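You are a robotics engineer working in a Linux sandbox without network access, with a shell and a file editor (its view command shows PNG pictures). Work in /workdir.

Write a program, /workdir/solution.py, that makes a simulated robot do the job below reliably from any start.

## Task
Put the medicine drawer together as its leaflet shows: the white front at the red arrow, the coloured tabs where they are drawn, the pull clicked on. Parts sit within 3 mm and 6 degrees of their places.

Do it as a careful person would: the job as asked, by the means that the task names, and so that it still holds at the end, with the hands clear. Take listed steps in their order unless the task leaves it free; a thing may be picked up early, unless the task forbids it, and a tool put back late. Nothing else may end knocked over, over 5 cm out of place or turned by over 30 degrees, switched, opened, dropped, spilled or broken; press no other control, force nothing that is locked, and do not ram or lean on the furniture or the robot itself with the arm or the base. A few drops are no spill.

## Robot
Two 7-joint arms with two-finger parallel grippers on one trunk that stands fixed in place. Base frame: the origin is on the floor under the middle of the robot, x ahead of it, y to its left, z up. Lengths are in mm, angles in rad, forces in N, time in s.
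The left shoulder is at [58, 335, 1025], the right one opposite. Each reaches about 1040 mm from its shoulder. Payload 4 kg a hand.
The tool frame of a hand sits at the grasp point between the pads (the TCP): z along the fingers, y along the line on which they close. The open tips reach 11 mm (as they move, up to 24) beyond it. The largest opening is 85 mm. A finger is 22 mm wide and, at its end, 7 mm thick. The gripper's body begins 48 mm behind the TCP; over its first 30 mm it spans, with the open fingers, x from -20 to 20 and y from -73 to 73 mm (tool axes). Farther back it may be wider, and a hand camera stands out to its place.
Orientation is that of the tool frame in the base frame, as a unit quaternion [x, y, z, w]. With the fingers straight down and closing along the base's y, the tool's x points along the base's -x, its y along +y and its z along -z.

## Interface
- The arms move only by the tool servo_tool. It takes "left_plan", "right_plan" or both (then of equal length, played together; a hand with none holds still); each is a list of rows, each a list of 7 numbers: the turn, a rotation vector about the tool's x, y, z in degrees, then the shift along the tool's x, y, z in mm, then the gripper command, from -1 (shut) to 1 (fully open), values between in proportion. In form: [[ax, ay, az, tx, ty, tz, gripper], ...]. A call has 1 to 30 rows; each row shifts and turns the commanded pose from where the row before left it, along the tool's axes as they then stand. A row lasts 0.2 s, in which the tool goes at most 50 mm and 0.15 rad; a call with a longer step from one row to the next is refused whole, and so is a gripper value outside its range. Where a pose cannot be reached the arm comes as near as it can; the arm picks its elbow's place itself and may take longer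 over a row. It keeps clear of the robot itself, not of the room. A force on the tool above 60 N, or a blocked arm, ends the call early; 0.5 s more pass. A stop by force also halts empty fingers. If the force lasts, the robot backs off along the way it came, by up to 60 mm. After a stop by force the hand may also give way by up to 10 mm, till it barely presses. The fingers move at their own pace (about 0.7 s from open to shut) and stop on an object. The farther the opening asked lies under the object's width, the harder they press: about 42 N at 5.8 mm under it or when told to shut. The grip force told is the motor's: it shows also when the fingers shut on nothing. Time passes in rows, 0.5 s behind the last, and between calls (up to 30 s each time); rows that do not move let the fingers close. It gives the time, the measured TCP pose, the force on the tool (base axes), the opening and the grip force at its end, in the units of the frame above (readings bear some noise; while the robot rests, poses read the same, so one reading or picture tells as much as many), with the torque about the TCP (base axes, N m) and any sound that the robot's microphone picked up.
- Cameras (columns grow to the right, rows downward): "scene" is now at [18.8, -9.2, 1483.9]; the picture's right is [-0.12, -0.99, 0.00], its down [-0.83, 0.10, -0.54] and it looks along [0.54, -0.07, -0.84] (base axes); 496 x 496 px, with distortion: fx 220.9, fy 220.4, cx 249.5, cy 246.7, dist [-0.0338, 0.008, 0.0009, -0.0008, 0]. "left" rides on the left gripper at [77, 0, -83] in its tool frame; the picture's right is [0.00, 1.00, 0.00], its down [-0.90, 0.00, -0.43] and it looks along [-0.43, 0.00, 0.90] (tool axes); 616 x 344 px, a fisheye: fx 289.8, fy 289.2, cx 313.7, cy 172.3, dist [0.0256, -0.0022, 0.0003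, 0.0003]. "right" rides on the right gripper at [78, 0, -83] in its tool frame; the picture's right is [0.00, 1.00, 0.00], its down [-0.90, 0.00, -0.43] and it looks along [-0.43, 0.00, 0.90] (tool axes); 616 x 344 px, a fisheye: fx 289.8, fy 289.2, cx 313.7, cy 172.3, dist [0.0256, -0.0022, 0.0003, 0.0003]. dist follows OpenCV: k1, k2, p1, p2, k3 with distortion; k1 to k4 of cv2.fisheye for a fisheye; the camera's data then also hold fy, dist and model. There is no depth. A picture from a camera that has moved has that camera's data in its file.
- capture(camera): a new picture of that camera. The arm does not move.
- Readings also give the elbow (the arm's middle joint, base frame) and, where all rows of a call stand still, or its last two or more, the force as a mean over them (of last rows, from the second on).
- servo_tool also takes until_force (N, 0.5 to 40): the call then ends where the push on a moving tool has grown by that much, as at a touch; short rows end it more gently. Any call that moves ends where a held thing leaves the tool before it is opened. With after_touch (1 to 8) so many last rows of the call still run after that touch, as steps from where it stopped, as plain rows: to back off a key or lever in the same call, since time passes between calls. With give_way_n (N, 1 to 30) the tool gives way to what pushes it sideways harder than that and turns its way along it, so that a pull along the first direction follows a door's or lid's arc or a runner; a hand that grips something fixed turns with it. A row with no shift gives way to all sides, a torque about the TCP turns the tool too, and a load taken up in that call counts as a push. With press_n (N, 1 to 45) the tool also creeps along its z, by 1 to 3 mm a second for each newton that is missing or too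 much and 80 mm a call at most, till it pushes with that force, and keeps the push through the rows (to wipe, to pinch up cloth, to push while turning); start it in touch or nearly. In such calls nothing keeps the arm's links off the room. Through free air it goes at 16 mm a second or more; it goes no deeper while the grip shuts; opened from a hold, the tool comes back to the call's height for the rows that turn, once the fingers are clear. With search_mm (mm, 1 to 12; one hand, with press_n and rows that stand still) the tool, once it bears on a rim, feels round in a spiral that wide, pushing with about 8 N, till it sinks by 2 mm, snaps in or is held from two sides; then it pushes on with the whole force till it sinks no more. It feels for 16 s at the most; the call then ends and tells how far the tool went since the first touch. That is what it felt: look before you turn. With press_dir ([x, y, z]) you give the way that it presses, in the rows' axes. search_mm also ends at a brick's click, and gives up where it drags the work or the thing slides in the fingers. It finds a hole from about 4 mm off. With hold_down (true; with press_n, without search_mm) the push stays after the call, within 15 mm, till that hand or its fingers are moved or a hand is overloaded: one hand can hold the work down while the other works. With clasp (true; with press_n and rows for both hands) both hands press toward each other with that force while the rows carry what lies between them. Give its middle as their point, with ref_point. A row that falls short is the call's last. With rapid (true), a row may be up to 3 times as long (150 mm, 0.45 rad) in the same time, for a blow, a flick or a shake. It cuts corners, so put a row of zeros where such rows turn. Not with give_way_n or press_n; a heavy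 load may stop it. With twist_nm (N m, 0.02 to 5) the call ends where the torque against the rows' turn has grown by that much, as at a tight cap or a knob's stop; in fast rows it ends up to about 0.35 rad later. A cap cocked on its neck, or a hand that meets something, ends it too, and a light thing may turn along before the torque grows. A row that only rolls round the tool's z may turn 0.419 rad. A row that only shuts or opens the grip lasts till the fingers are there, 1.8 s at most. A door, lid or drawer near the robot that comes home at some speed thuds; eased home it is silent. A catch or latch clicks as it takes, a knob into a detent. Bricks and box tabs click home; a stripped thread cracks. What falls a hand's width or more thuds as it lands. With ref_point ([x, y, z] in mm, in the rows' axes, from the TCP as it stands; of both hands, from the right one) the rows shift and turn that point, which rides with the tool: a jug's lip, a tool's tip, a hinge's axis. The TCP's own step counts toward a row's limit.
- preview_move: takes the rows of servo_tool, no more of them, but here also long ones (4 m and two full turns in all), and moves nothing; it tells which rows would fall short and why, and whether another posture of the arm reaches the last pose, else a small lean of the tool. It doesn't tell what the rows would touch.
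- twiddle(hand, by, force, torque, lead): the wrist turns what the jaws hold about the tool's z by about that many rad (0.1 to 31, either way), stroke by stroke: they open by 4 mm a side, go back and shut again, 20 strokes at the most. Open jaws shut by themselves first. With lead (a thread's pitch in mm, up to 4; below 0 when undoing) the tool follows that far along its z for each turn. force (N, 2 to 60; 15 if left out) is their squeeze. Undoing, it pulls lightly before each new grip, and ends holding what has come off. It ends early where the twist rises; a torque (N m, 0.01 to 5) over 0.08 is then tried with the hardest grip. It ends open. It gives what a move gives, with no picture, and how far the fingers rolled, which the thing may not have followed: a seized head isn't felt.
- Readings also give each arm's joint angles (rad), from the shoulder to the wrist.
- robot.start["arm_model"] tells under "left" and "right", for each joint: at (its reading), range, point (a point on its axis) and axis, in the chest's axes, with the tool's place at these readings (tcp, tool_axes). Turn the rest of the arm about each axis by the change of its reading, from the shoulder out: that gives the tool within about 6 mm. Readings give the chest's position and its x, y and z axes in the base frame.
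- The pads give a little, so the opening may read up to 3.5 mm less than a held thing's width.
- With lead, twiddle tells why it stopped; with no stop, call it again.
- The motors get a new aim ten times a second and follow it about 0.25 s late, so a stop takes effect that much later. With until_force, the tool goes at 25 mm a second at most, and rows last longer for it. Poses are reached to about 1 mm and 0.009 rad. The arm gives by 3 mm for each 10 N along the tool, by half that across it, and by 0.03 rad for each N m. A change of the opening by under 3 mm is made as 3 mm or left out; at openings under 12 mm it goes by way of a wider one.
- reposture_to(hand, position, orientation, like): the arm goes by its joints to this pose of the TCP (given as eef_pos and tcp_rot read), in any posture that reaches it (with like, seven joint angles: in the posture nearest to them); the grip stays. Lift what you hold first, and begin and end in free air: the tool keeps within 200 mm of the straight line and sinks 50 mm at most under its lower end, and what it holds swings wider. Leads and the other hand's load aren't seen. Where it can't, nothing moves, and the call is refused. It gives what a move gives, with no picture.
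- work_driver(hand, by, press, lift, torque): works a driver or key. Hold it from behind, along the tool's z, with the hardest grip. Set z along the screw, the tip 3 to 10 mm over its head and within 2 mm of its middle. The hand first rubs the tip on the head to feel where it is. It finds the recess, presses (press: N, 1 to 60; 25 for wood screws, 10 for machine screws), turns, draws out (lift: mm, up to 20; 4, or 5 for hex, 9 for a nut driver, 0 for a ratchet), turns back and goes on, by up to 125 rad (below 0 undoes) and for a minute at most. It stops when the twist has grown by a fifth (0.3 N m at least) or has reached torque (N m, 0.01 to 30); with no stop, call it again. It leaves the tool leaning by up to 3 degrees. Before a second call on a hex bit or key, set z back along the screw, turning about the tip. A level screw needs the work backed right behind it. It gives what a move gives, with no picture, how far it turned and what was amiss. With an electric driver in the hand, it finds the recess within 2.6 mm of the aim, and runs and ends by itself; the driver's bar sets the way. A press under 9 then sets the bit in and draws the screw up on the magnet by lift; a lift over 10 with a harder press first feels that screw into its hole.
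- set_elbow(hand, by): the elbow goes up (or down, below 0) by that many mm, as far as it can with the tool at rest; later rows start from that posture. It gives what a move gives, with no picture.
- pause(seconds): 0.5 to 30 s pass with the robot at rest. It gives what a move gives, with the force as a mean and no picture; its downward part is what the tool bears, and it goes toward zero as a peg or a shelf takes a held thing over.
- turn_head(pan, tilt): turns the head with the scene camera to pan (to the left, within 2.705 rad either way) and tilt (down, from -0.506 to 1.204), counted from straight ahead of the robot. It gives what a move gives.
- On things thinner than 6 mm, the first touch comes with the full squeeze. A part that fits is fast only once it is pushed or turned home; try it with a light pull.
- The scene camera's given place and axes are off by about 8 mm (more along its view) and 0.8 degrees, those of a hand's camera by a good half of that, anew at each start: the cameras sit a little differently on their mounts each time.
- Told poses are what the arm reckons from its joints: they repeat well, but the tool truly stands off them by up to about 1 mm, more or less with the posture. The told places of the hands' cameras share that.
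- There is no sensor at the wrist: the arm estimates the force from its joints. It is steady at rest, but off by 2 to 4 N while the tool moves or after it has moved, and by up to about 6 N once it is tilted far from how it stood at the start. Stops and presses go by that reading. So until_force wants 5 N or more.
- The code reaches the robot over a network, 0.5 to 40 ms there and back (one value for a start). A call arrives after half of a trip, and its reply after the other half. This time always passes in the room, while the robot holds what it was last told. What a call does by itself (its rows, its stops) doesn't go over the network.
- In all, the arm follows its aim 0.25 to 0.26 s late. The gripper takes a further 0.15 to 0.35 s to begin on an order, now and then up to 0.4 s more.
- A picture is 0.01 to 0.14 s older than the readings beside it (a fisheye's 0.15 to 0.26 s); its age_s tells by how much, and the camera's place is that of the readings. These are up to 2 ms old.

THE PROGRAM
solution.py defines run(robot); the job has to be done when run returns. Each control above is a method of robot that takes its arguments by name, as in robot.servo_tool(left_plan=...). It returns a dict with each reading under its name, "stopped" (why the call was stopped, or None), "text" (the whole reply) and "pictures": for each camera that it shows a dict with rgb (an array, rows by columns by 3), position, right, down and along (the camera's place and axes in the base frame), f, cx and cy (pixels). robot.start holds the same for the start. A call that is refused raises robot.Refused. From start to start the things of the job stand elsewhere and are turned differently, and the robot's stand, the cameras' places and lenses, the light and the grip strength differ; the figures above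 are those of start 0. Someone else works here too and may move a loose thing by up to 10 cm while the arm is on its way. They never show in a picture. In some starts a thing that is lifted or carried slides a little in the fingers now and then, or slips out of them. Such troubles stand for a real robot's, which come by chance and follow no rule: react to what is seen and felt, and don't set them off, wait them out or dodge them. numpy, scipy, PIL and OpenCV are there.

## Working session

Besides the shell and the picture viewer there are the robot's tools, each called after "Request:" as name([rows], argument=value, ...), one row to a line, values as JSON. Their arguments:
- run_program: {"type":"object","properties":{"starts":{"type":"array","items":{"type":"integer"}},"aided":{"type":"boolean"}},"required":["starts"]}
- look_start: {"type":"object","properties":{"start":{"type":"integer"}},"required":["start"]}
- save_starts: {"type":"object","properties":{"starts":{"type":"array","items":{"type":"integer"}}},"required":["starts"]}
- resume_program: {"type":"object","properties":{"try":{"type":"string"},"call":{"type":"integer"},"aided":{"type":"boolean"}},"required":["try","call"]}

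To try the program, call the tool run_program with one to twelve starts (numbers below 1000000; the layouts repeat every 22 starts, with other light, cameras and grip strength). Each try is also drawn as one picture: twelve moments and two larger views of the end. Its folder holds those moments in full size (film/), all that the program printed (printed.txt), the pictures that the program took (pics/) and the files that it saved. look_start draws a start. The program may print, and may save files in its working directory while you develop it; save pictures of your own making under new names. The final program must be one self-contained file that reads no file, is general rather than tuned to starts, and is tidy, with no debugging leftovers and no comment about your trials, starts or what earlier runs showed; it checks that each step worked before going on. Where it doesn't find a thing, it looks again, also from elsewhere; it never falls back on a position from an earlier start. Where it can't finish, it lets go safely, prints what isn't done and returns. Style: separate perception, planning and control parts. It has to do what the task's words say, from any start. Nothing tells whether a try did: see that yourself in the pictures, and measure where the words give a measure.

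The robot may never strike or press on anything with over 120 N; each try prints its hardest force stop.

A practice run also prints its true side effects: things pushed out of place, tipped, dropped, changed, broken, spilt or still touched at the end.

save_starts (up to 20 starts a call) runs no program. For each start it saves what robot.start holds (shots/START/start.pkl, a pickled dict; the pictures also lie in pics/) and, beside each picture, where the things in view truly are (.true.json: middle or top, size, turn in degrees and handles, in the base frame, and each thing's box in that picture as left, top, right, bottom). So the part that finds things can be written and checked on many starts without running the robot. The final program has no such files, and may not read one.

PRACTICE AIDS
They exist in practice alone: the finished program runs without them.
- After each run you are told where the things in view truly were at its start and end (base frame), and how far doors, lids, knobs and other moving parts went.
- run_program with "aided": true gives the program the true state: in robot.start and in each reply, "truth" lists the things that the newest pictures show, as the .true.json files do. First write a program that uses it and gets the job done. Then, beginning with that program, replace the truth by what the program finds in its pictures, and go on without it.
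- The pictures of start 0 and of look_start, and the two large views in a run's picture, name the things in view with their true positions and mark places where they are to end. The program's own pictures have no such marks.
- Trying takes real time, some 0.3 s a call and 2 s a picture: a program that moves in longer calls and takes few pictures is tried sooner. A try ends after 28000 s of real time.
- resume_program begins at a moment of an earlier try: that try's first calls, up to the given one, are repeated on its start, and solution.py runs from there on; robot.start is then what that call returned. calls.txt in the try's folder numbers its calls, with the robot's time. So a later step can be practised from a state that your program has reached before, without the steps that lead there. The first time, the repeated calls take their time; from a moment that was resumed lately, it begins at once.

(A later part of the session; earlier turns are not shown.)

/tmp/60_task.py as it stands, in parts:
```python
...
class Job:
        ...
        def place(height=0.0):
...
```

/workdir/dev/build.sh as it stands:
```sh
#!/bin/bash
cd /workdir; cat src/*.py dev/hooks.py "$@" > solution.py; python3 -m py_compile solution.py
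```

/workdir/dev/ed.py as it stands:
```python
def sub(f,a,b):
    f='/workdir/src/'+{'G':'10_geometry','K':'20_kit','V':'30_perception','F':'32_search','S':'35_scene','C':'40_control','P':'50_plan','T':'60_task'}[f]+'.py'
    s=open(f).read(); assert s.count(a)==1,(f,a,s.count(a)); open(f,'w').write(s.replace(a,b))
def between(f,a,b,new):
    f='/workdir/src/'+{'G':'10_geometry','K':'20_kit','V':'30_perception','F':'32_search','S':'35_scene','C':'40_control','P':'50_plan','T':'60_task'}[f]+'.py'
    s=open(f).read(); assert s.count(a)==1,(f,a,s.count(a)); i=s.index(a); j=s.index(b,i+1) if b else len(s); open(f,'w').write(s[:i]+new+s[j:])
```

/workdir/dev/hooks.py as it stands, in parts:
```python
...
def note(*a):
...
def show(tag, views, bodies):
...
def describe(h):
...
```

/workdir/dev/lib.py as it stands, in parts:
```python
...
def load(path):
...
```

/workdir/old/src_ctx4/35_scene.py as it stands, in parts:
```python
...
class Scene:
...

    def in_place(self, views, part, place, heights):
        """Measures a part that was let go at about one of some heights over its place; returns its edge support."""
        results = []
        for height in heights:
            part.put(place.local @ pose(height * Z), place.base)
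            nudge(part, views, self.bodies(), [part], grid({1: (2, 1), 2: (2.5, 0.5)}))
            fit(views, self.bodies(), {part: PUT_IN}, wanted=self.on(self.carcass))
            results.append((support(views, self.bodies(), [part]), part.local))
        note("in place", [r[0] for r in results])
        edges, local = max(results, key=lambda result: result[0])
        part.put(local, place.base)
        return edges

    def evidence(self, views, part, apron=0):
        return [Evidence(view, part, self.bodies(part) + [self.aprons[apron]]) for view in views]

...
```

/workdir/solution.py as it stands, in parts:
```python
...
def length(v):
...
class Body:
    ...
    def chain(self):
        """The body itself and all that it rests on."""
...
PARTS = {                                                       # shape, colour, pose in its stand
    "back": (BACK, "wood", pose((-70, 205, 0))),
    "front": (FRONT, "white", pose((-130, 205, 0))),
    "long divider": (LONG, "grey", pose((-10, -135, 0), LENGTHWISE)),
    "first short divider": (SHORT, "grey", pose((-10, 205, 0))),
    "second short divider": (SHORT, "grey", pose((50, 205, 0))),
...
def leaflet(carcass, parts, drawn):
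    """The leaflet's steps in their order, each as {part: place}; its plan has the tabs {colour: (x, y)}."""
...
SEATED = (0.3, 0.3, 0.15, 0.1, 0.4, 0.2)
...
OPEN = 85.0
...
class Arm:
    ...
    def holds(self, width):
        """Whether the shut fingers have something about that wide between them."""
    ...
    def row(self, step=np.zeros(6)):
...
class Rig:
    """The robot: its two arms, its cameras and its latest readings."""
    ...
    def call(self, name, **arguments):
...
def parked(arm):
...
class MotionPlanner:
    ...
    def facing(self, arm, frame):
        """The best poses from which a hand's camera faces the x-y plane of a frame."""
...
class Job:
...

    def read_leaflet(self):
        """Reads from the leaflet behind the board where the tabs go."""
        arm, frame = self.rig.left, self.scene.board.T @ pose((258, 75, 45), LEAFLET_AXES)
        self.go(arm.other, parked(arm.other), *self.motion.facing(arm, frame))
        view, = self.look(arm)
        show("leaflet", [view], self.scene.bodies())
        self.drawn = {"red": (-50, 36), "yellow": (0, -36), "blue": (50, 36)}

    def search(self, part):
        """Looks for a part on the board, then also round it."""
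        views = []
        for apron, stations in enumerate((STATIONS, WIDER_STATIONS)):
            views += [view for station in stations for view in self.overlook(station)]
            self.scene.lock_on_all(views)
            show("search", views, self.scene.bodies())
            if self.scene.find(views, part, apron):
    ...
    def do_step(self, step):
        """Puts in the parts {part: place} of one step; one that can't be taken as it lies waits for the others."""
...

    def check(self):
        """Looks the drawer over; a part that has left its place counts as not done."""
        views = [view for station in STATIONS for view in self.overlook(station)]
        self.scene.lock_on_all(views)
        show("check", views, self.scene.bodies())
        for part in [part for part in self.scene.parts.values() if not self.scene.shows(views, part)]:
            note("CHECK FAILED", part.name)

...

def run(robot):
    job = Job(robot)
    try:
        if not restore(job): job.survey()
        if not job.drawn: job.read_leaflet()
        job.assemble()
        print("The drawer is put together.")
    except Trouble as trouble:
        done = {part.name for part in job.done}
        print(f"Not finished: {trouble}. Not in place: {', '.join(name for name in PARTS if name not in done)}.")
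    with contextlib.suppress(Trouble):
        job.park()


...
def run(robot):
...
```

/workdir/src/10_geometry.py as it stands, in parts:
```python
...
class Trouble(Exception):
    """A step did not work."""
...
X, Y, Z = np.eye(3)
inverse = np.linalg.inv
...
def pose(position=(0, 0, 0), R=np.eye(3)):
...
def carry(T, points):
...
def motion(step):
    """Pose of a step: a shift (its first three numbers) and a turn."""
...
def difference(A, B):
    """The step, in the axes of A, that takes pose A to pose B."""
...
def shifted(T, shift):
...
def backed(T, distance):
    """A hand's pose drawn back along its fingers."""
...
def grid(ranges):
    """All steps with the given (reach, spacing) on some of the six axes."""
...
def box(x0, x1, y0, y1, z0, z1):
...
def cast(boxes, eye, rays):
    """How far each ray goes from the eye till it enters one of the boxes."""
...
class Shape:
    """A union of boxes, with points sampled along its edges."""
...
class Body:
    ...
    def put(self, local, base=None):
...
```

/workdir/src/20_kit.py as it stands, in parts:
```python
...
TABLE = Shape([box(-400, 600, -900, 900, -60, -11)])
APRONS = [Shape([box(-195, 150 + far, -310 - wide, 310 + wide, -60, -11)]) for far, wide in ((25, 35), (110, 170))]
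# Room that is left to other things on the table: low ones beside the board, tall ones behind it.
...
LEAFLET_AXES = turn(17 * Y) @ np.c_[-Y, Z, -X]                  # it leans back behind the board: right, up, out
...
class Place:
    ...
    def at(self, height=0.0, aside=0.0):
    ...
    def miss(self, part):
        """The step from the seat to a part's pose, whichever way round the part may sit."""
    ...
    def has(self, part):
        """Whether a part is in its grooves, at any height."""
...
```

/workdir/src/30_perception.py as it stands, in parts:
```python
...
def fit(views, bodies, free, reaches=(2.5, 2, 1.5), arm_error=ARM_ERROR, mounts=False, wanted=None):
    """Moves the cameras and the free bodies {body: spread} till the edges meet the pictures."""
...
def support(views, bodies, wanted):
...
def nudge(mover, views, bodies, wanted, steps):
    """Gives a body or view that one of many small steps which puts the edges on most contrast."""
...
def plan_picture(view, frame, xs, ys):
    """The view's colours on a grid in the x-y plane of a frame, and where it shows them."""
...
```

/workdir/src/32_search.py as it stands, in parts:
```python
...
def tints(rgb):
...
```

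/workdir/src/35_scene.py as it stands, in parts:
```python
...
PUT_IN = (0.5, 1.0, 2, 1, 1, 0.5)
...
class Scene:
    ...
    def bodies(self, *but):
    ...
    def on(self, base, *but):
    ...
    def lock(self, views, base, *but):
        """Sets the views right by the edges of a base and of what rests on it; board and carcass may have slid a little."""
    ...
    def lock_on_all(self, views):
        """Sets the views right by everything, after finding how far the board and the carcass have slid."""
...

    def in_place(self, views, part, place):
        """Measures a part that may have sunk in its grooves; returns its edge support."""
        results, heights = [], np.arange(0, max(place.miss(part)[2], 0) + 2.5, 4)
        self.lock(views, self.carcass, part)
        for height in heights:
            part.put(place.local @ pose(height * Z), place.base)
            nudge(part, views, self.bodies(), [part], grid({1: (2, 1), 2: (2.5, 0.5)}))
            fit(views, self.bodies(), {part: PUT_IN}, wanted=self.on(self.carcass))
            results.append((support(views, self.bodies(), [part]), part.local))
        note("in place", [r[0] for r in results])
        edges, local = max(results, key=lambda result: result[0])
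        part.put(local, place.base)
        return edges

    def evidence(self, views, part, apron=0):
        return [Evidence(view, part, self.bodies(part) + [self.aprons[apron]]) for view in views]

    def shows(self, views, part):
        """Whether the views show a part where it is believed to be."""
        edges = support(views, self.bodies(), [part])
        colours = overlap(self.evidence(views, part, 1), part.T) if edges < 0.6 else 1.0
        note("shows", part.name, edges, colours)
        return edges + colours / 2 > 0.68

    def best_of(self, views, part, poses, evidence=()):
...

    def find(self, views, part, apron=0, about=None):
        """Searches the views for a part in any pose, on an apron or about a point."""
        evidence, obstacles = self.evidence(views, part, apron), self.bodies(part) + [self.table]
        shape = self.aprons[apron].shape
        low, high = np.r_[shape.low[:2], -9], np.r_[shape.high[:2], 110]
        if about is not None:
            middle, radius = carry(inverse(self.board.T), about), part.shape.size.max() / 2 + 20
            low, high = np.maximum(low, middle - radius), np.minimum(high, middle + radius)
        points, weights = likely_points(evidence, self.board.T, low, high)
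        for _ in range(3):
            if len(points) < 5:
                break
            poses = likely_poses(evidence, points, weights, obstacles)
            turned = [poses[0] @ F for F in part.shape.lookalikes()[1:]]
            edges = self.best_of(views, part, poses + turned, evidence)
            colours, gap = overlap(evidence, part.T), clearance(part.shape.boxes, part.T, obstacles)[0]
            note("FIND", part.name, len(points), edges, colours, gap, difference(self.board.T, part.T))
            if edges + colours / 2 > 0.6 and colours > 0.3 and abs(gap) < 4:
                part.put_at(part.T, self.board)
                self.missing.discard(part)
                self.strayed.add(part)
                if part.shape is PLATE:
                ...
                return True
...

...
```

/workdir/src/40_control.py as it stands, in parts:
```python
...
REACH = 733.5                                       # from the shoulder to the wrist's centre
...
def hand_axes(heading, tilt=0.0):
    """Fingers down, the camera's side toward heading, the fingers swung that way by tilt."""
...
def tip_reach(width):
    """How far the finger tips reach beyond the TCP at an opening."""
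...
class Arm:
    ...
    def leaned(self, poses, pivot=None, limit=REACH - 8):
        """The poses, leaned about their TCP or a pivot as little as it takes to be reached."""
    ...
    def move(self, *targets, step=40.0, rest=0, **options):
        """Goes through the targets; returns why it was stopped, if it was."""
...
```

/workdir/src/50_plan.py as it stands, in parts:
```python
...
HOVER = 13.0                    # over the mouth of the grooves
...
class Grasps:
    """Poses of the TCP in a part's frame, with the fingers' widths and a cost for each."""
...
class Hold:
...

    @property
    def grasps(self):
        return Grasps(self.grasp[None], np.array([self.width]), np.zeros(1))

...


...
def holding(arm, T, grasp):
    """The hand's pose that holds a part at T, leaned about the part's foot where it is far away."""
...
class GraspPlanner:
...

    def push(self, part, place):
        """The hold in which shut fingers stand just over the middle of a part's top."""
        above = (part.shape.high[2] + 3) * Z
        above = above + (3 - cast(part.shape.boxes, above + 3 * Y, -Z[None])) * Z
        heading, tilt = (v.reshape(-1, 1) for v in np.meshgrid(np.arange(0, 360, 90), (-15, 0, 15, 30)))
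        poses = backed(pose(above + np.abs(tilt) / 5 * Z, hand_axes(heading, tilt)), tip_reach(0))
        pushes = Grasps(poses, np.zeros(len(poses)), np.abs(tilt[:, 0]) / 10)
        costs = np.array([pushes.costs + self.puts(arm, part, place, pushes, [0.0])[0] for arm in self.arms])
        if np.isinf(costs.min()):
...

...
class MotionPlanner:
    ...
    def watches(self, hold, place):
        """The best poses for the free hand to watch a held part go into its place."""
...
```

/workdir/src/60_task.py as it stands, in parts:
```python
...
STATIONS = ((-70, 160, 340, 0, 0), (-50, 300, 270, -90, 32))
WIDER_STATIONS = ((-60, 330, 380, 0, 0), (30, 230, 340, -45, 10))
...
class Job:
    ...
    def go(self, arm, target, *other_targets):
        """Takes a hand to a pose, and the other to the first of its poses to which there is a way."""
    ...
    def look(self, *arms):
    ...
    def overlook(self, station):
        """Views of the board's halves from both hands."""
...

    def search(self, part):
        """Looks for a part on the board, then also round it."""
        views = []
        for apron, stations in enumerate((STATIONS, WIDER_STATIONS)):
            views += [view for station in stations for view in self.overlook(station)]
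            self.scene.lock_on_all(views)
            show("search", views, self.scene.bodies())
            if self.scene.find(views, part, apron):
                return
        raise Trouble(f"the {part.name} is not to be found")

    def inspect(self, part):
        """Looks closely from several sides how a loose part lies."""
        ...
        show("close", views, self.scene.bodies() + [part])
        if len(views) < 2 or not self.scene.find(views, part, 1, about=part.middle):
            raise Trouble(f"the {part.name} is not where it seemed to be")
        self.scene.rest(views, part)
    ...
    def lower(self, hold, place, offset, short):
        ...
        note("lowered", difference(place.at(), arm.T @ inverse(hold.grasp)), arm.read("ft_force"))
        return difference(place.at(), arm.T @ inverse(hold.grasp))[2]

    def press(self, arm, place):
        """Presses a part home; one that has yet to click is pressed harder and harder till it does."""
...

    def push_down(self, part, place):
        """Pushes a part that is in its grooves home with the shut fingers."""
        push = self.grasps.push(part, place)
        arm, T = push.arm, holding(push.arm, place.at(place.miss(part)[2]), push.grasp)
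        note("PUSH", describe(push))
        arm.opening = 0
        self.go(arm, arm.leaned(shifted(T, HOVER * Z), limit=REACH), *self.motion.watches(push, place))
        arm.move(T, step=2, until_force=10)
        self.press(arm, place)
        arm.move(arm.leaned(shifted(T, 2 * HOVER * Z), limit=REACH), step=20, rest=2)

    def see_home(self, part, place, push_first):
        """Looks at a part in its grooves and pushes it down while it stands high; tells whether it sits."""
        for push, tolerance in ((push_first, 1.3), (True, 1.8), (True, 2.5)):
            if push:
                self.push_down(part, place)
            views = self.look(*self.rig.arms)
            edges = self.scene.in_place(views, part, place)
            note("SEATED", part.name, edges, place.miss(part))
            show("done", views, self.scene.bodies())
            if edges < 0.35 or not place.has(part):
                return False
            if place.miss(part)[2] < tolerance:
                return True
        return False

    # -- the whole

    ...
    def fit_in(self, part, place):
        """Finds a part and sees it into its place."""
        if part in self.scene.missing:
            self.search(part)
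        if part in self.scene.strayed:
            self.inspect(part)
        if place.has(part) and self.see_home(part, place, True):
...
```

```bash
cd /workdir/dev && python3 - <<'E'
from ed import *
sub('S','''        return edges + colours / 2 > 0.68
''','''        return edges + colours / 2 > 0.68 or colours > 0.75
''')
between('S','    def in_place(self','    def evidence(self','''    def in_place(self, views, part, place, heights):
        """Measures a part that stands at about one of some heights over its seat; tells whether it is there."""
        self.lock(views, self.carcass, part)
        results = []
        for height in heights:
            part.put(place.local @ pose(height * Z), place.base)
            nudge(part, views, self.bodies(), [part], grid({1: (2, 1), 2: (2, 0.5)}))
            fit(views, self.bodies(), {part: PUT_IN}, wanted=self.on(self.carcass))
            results.append((support(views, self.bodies(), [part]), part.local))
        note("in place", [r[0] for r in results])
        edges, local = max(results, key=lambda result: result[0])
        part.put(local, place.base)
        return place.has(part) and (edges > 0.45 or self.shows(views, part))

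''')
between('P','    def push(self','        costs = np.array([pushes','''    def push(self, part, place):
        """The hold in which shut fingers stand on the middle of a part's top."""
        above = (part.shape.high[2] + 1) * Z
        top = above - cast(part.shape.boxes, above + 3 * Y, -Z[None]) * Z
        heading, tilt = (v.reshape(-1, 1) for v in np.meshgrid(np.arange(0, 360, 90), (-15, 0, 15, 30)))
        poses = backed(pose(top + 11 * np.sin(np.radians(abs(tilt))) * Z, hand_axes(heading, tilt)), tip_reach(0))
        pushes = Grasps(poses, np.zeros(len(poses)), abs(tilt[:, 0]) / 10)
''')
sub('P','pushes, [0.0])[0]','pushes, [3.0])[0]')
between('T','    def push_down(self','    # -- the whole','''    def push_down(self, part, place):
        """Pushes a part that is in its grooves home with the shut fingers; returns the height felt."""
        push = self.grasps.push(part, place)
        arm, T = push.arm, holding(push.arm, place.at(place.miss(part)[2] + 3), push.grasp)
        note("PUSH", describe(push))
        arm.opening = 0
        self.go(arm, arm.leaned(shifted(T, HOVER * Z), limit=REACH), *self.motion.watches(push, place))
        arm.move(T, step=2, until_force=10)
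        self.press(arm, place)
        height = push.height_in(place)
        note("felt", height)
        arm.move(arm.leaned(shifted(T, 2 * HOVER * Z), limit=REACH), step=20, rest=2)
        return height

    def see_home(self, part, place, push_first):
        """Looks at a part in its grooves and pushes it down while it stands high; tells whether it sits."""
        for push in (push_first, True, True):
            heights = [self.push_down(part, place)] if push else np.arange(0, max(place.miss(part)[2], 0) + 2.5, 4)
            views = self.look(*self.rig.arms)
            there = self.scene.in_place(views, part, place, heights)
            note("SEATED", part.name, there, place.miss(part))
            show("done", views, self.scene.bodies())
            if not there or (heights[0] < 1.8 if push else place.miss(part)[2] < 1.3):
                return there
        return False

''')
sub('T','''        return difference(place.at(), arm.T @ inverse(hold.grasp))[2]''','''        return hold.height_in(place)''')
sub('P','''    @property
    def depth(self):''','''    def height_in(self, place):
        """How high over its seat the part is by the arm's readings."""
        return difference(place.at(), self.arm.T @ inverse(self.grasp))[2]

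    @property
    def depth(self):''')
E
for s in 2 4 15 19; do awk '/TROUBLE/{p=1} p' ../runs/023_start$s/log.txt | grep -E "FIND|_close|rest" | head -7 | cut -c8-130; echo; done; grep -B8 -A3 "follow carcass" ../runs/023*/log.txt | cut -c6-140 | head -16
```

```text
FIND name plate 128 0.00 0.19 -0.29 [-8.83 -39.53 24.61 85.60 10.29 20.54]
FIND name plate 102 0.11 0.06 -1.68 [-128.92 1.39 60.37 86.22 26.56 38.37]
FIND name plate 46 0.08 0.04 6.77 [121.05 68.96 63.23 14.43 -127.52 -121.81]
FIND name plate 1225 0.50 0.70 14.17 [230.59 282.04 7.46 12.41 90.61 -22.47]
FIND name plate 1046 0.42 0.61 7.62 [249.88 288.95 31.58 -19.21 -159.60 -1.13]
FIND name plate 1038 0.47 0.39 0.37 [210.60 67.77 -3.47 -39.29 31.70 147.51]
  [v053_close]

FIND name plate 125 0.28 0.11 -1.58 [-105.07 10.74 55.25 -3.65 0.72 24.36]
FIND name plate 50 0.18 0.15 -2.46 [20.33 -38.10 5.59 -26.90 -55.84 -11.93]
FIND name plate 30 0.29 0.09 -0.55 [102.96 -50.71 68.72 92.01 13.86 26.08]
FIND name plate 3030 0.75 0.59 7.79 [191.86 261.70 6.42 21.63 16.50 4.83]
FIND name plate 2163 0.55 0.56 4.77 [210.79 254.03 33.37 -152.82 -11.63 38.53]
FIND name plate 2040 0.74 0.58 11.95 [190.56 259.87 8.86 17.60 18.89 2.54]
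FIND name plate 121 0.05 0.14 -0.01 [-9.53 -23.93 24.85 84.45 10.37 20.36]

FIND name plate 95 0.02 0.15 -1.74 [-9.84 -17.63 25.68 95.45 10.35 28.79]
FIND name plate 84 0.40 0.15 -1.40 [-106.63 13.94 77.17 93.27 -10.48 -5.87]
FIND name plate 26 0.15 0.04 11.28 [118.67 -51.53 57.32 90.63 14.71 22.92]
FIND name plate 1647 0.79 0.57 13.51 [208.14 142.97 40.64 4.55 -152.50 -20.46]
FIND name plate 957 0.65 0.52 10.03 [228.45 139.03 14.22 -11.07 -111.24 -4.47]
FIND name plate 809 0.91 0.55 11.72 [190.72 144.73 10.20 21.38 10.95 6.65]
FIND name plate 95 0.00 0.12 -1.32 [-9.94 -12.39 25.80 94.96 10.11 28.84]

FIND name plate 123 0.23 0.09 0.07 [-114.29 12.48 70.31 -3.30 2.84 17.85]
FIND name plate 71 0.22 0.07 -1.37 [-109.82 63.99 27.32 -4.20 0.94 23.81]
FIND name plate 67 0.15 0.08 -1.53 [-117.38 6.73 41.70 -3.81 0.21 18.80]
FIND name plate 1610 0.87 0.62 13.30 [208.46 112.81 44.23 -160.70 0.99 11.10]
FIND name plate 1026 0.54 0.58 4.91 [206.10 134.27 8.73 -70.53 36.83 -134.97]
FIND name plate 867 0.88 0.61 12.90 [209.03 111.52 44.08 -159.04 -1.44 12.67]
FIND name plate 108 0.00 0.31 -0.73 [-110.65 -18.05 68.54 2.25 126.01 126.47]

ns/023_start4/log.txt- 518.7 best of [-513.87 -204.90 -253.24 -523.57 -514.21] [0.11 0.23 0.12 0.14 0.11]
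ns/023_start4/log.txt- 518.7 FIND name plate 97 0.23 0.07 -0.17 [-101.48 18.63 64.99 -13.90 -14.06 24.14]
ns/023_start4/log.txt- 518.7 best of [-306.94 -123.35 -68.36 -302.59 -303.63] [0.11 0.14 0.31 0.16 0.12]
ns/023_start4/log.txt- 518.7 FIND name plate 45 0.31 0.04 11.01 [117.43 -46.12 57.47 89.03 14.51 24.76]
ns/023_start4/log.txt- 543.7   [v055_search]
ns/023_start4/log.txt- 543.7 best of [192.80 151.84 143.14 143.68 192.69] [0.68 0.47 0.46 0.47 0.67]
ns/023_start4/log.txt- 543.7 FIND name plate 2968 0.68 0.57 1.73 [193.75 263.42 3.58 -24.26 42.64 -161.97]
ns/023_start4/log.txt- 543.7 lettering -86.18
ns/023_start4/log.txt: 569.8 follow carcass 0.55 0.37 [4.65 -2.32 0.00 0.00 -0.00 0.93]
ns/023_start4/log.txt: 569.8 follow carcass 0.55 0.43 [5.98 -3.89 -0.00 -0.00 0.00 1.89]
ns/023_start4/log.txt: 569.8 follow carcass 0.55 0.43 [6.06 -3.94 -0.00 -0.00 0.00 1.93]
ns/023_start4/log.txt- 569.8   [v056_close]
ns/023_start4/log.txt- 569.8 best of [239.12 208.48 270.05 197.55 234.74] [0.46 0.36 0.49 0.37 0.43]
ns/023_start4/log.txt- 569.8 FIND name plate 524 0.49 0.59 8.81 [198.62 255.32 35.65 174.47 -19.79 -11.28]
```

```bash
cd /workdir/dev && python3 - <<'E'
from ed import *
sub('K','''APRONS = [Shape([box(-195, 150 + far, -310 - wide, 310 + wide, -60, -11)]) for far, wide in ((25, 35), (110, 170))]''','''APRONS = [Shape([box(-195, 175, -y, y, -60, -11)]) for y in (345, 480)]     # where things that fall may lie''')
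sub('S','''    def find(self, views, part, apron=0, about=None):
        """Searches the views for a part in any pose, on an apron or about a point."""
        evidence, obstacles = self.evidence(views, part, apron), self.bodies(part) + [self.table]
        shape = self.aprons[apron].shape
        low, high = np.r_[shape.low[:2], -9], np.r_[shape.high[:2], 110]
        if about is not None:
            middle, radius = carry(inverse(self.board.T), about), part.shape.size.max() / 2 + 20
''','''    def find(self, views, part, apron=0, close=False):
        """Searches the views for a part in any pose, on an apron or close to where it is believed to be."""
        evidence, obstacles = self.evidence(views, part, apron), self.bodies(part) + [self.table]
        shape, believed = self.aprons[apron].shape, [part.T] * close
        low, high = np.r_[shape.low[:2], -9], np.r_[shape.high[:2], 110]
        if close:
            middle, radius = carry(inverse(self.board.T), part.middle), part.shape.size.max() / 2 + 20
''')
sub('S','poses + turned, evidence)','poses + turned + believed, evidence)')
sub('T','''self.scene.find(views, part, 1, about=part.middle):
            raise Trouble(f"the {part.name} is not where it seemed to be")''','''self.scene.find(views, part, 1, close=True):
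            raise Trouble(f"the {part.name} is not to be found")''')
between('T','    def search(self','    def inspect(self','''    def search(self, part):
        """Looks for a part on the board, then also round it; tells whether it is found."""
        views = []
        for apron, stations in enumerate((STATIONS, WIDER_STATIONS)):
            views += [view for station in stations for view in self.overlook(station)]
            self.scene.lock_on_all(views)
            show("search", views, self.scene.bodies())
            if self.scene.find(views, part, apron):
                return True
        return False

''')
sub('T','''        if part in self.scene.missing:
            self.search(part)
        if part in self.scene.strayed:
''','''        if part in self.scene.missing and not self.search(part):
            part.put(place.local, place.base)       # it may be hidden in the drawer
        if part in self.scene.missing | self.scene.strayed:
''')
E
cat > t15.py <<'E'
from lib import *
ims=[]
for d in sorted(glob.glob('/workdir/runs/023*')):
    views,B=load(glob.glob(d+'/v*leaflet*')[0]); v=views[0]
    F=B['board'].T@pose((258,75,45),LEAFLET_AXES)
    c,sh=plan_picture(v,F,np.arange(-110,110,0.7),np.arange(-80,80,0.7))
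    ims.append(np.ascontiguousarray((c*sh[...,None]).transpose(1,0,2)[::-1,:,::-1]).astype(np.uint8))
while len(ims)%4: ims.append(ims[0]*0)
cv2.imwrite('/workdir/pics/a.png',np.vstack([np.hstack(ims[i:i+4]) for i in range(0,len(ims),4)]))
E
python3 t15.py
```

```text
(no output)
```

View /workdir/pics/a.png

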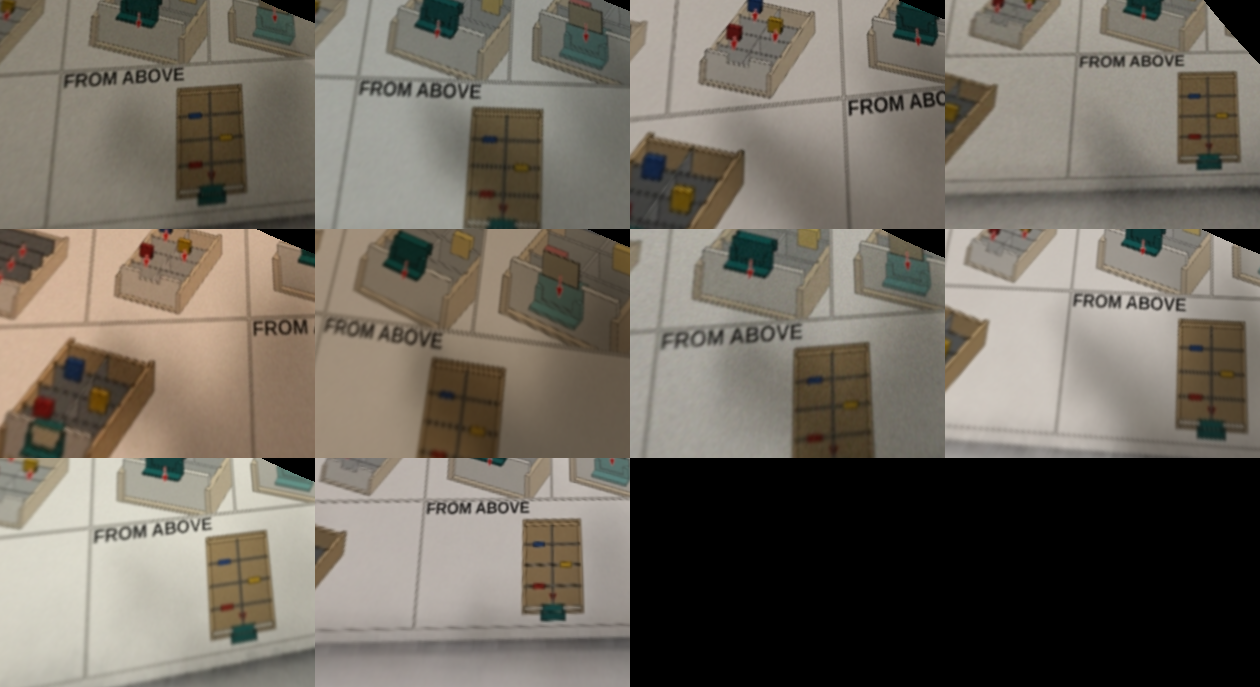

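```bash
cd /workdir/dev && cat >> ../src/30_perception.py <<'E'
TAB_SPOTS = list(itertools.product((-50, 0, 50), (-36, 36)))       # on the short dividers, beside the long one
TAB_HUES = {"red": (1, 0, 0), "yellow": (0, -1, 0), "blue": (-0.5, 0.5, 0)}


def read_plan(view, frame):
    """Where the leaflet's plan from above has the tabs, as {colour: (x, y)}, if the view shows that plan."""
    colour, shown = plan_picture(view, frame, np.arange(-280, 280, 0.7), np.arange(-170, 170, 0.7))
    tint = tints(colour)
    warmth = tint[..., 0] - tint[..., 1]
    wood = ((warmth > np.median(warmth[shown]) + 0.22) & shown).astype(np.uint8)
    wood = cv2.morphologyEx(wood, cv2.MORPH_CLOSE, np.ones((7, 7)))
    signs = np.float32([(1, 1), (1, -1), (-1, -1), (-1, 1)])
    for contour in cv2.findContours(wood, cv2.RETR_EXTERNAL, cv2.CHAIN_APPROX_SIMPLE)[0]:
        corners = contour[(contour[:, 0] @ signs.T).argmax(0), 0].astype(np.float32)
        area = cv2.contourArea(contour)
        if area < 2500 or abs(cv2.contourArea(corners) / area - 1) > 0.12:
            continue
        to_picture = cv2.getPerspectiveTransform(signs * np.float32((112, -79)) + 140, corners)
        plan = cv2.warpPerspective(tint, to_picture, (280, 280), flags=cv2.WARP_INVERSE_MAP | cv2.INTER_LINEAR)
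        plan = cv2.blur(plan - np.median(plan[80:200, 50:230], axis=(0, 1)), (5, 15))
        hues = np.array([(plan[134 + y:147 + y, 128 + x:153 + x] @ np.transpose([*TAB_HUES.values()])).max((0, 1))
                         for x, y in TAB_SPOTS])
        second, best = np.sort(hues, axis=0)[-2:]
        note("plan", area, best, second, plan[140, :50, 0].min())
        if plan[140, :50, 0].min() < -0.35 and (best > 1.5 * second + 0.05).all():     # the pull is at its front
            return {name: TAB_SPOTS[i] for name, i in zip(TAB_HUES, hues.argmax(0))}
    return None


E
cat > t15.py <<'E'
from lib import *
for d in sorted(glob.glob('/workdir/runs/02[3-9]*')):
    for f in glob.glob(d+'/v*leaflet*'):
        views,B=load(f); v=views[0]
        print(d[-9:],read_plan(v,B['board'].T@pose((258,75,45),LEAFLET_AXES)))
E
python3 t15.py
```

```text
plan 6764.00 [0.84 0.80 0.64] [0.07 0.03 0.06] -0.99
3_start11 {'red': (-50, 36), 'yellow': (0, -36), 'blue': (50, 36)}
plan 8163.50 [0.69 0.72 0.56] [0.07 0.02 0.06] -0.94
3_start14 {'red': (-50, 36), 'yellow': (0, -36), 'blue': (50, 36)}
plan 7587.50 [0.80 0.74 0.60] [0.06 0.02 0.06] -0.96
3_start15 {'red': (-50, 36), 'yellow': (0, -36), 'blue': (50, 36)}
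plan 4910.00 [0.82 0.77 0.58] [0.07 0.03 0.06] -1.01
3_start17 {'red': (-50, 36), 'yellow': (0, -36), 'blue': (50, 36)}
plan 7962.00 [0.75 0.76 0.56] [0.07 0.04 0.04] -0.98
3_start19 {'red': (-50, 36), 'yellow': (0, -36), 'blue': (50, 36)}
plan 9583.50 [0.68 0.69 0.51] [0.06 0.06 0.04] -0.94
23_start2 {'red': (-50, 36), 'yellow': (0, -36), 'blue': (50, 36)}
plan 9166.00 [0.71 0.73 0.55] [0.07 0.03 0.06] -0.89
23_start4 {'red': (-50, 36), 'yellow': (0, -36), 'blue': (50, 36)}
plan 6920.50 [0.75 0.70 0.59] [0.06 0.02 0.07] -0.88
23_start7 {'red': (-50, 36), 'yellow': (0, -36), 'blue': (50, 36)}
plan 5531.50 [0.67 0.71 0.54] [0.06 0.01 0.05] -0.91
23_start8 {'red': (-50, 36), 'yellow': (0, -36), 'blue': (50, 36)}
plan 5028.00 [0.85 0.76 0.59] [0.06 0.02 0.07] -1.00
23_start9 {'red': (-50, 36), 'yellow': (0, -36), 'blue': (50, 36)}
```

```bash
cd /workdir/dev && python3 - <<'E'
from ed import *
sub('V','(best > 1.5 * second + 0.05).all():     # the pull','(best > second + 0.2).all():     # the pull')
between('T','    def read_leaflet(self','    def search(self','''    def read_leaflet(self):
        """Reads from the leaflet behind the board where the tabs go."""
        for y in (20, -100, 140, -220, 260):
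            arm = self.rig.left if y > 0 else self.rig.right
            frame = self.scene.board.T @ pose((258, y, 35), LEAFLET_AXES)
            with contextlib.suppress(Trouble):
                self.go(arm.other, parked(arm.other), *self.motion.facing(arm, frame))
                view, = self.look(arm)
                show("leaflet", [view], self.scene.bodies())
                self.drawn = read_plan(view, frame)
            if self.drawn:
                return
        raise Trouble("the leaflet's plan is not to be seen")

''')
between('T','    def check(self','def run(robot)','''    def check(self, parts):
        """Looks the drawer over; those of the parts that have left their places count as not done."""
        views = [view for station in STATIONS for view in self.overlook(station)]
        self.scene.lock_on_all(views)
        show("check", views, self.scene.bodies())
        lost = {part for part in parts if not self.scene.shows(views, part)}
        note("CHECK", [part.name for part in lost])
        self.done -= lost
        self.scene.missing |= lost

    def assemble(self):
        """Does the leaflet's steps, then again what a later one has undone."""
        steps = leaflet(self.scene.carcass, self.scene.parts, self.drawn)
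        for step in steps:
            self.do_step(step)
        self.check(itertools.chain(*steps[:-1]))
        for step in steps:
            self.do_step(step)


''')
E
cat > drops.py <<'E'

# ---- dev: own drops, to practise the recovery
_travel = Rig.travel
_dropped = set()
def _travel2(self, paths, rest=0):
    for arm, hold in self.holds.items():
        name = hold.part.name
        if name in _dropped or len(paths[arm]) < 5: continue
        _dropped.add(name)
        rnd = np.random.default_rng(int(abs(self.robot.start['left_eef_pos'][0]) * 10) * 31 + list(PARTS).index(name) + globals().get('_SEED', 0))
        if rnd.random() > globals().get('_P', {}).get(name, 0.35): continue
        P = paths[arm][:, :3, 3]; gone = np.r_[0, np.cumsum(length(np.diff(P, axis=0)))]
        k = int(np.clip(np.searchsorted(gone, rnd.uniform(40, 190)), 1, len(P) - 2))
        rows = {a: a.rows(p)[:k + 1] for a, p in paths.items()}
        for r in rows[arm][k - 1:]: r[6] = min(1.0, 2 * (hold.width + 14) / OPEN - 1)
        n = max(map(len, rows.values())) + 2
        self.call('servo_tool', **{a.name + '_plan': r + [[0.0] * 6 + [(r[-1] if r else a.row())[6]]] * (n - len(r)) for a, r in rows.items()})
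        arm.opening = min(OPEN, hold.width + 14)
        note('OWN DROP', name, arm.T[:3, 3])
        raise Trouble('own drop')
    return _travel(self, paths, rest)
Rig.travel = _travel2
E
cat > sum.sh <<'E'
#!/bin/bash
# sum.sh RUN : one block per try with the troubles, finds and picks after them
for d in /workdir/runs/$1*; do echo "== $(basename $d)"; awk '/TROUBLE|OWN DROP|DROP at|FIND|HANDOVER|REFUSED|NOT THERE|Error|CHECK \[.+\]|follow/{print} /PICK/{if(t)print} /TROUBLE/{t=1} /SEATED.*True/{t=0}' $d/log.txt | grep -v "own drop" | sed 's/\.00//g; s/^ *//; s/\([0-9]\{2,\}\)\.[0-9]*/\1/g' | cut -c1-${W:-135}; done
E
chmod +x sum.sh; cd ..; ls -l --time-style=full-iso runs/023_start{2,7,19}/{solution.py,log.txt,film.png} | cut -c24-; dev/build.sh dev/drops.py
```

```text
t 1218830 1970-01-01 00:00:00.000000000 +0000 runs/023_start19/film.png
t   17519 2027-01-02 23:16:22.832653813 +0000 runs/023_start19/log.txt
t  106502 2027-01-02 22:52:59.045707967 +0000 runs/023_start19/solution.py
t 1204173 1970-01-01 00:00:00.000000000 +0000 runs/023_start2/film.png
t   17664 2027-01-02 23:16:17.736726528 +0000 runs/023_start2/log.txt
t  106502 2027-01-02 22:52:59.108125071 +0000 runs/023_start2/solution.py
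t 1266301 1970-01-01 00:00:00.000000000 +0000 runs/023_start7/film.png
t   11066 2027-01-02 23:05:52.949708886 +0000 runs/023_start7/log.txt
t  106502 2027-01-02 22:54:01.807661441 +0000 runs/023_start7/solution.py
```

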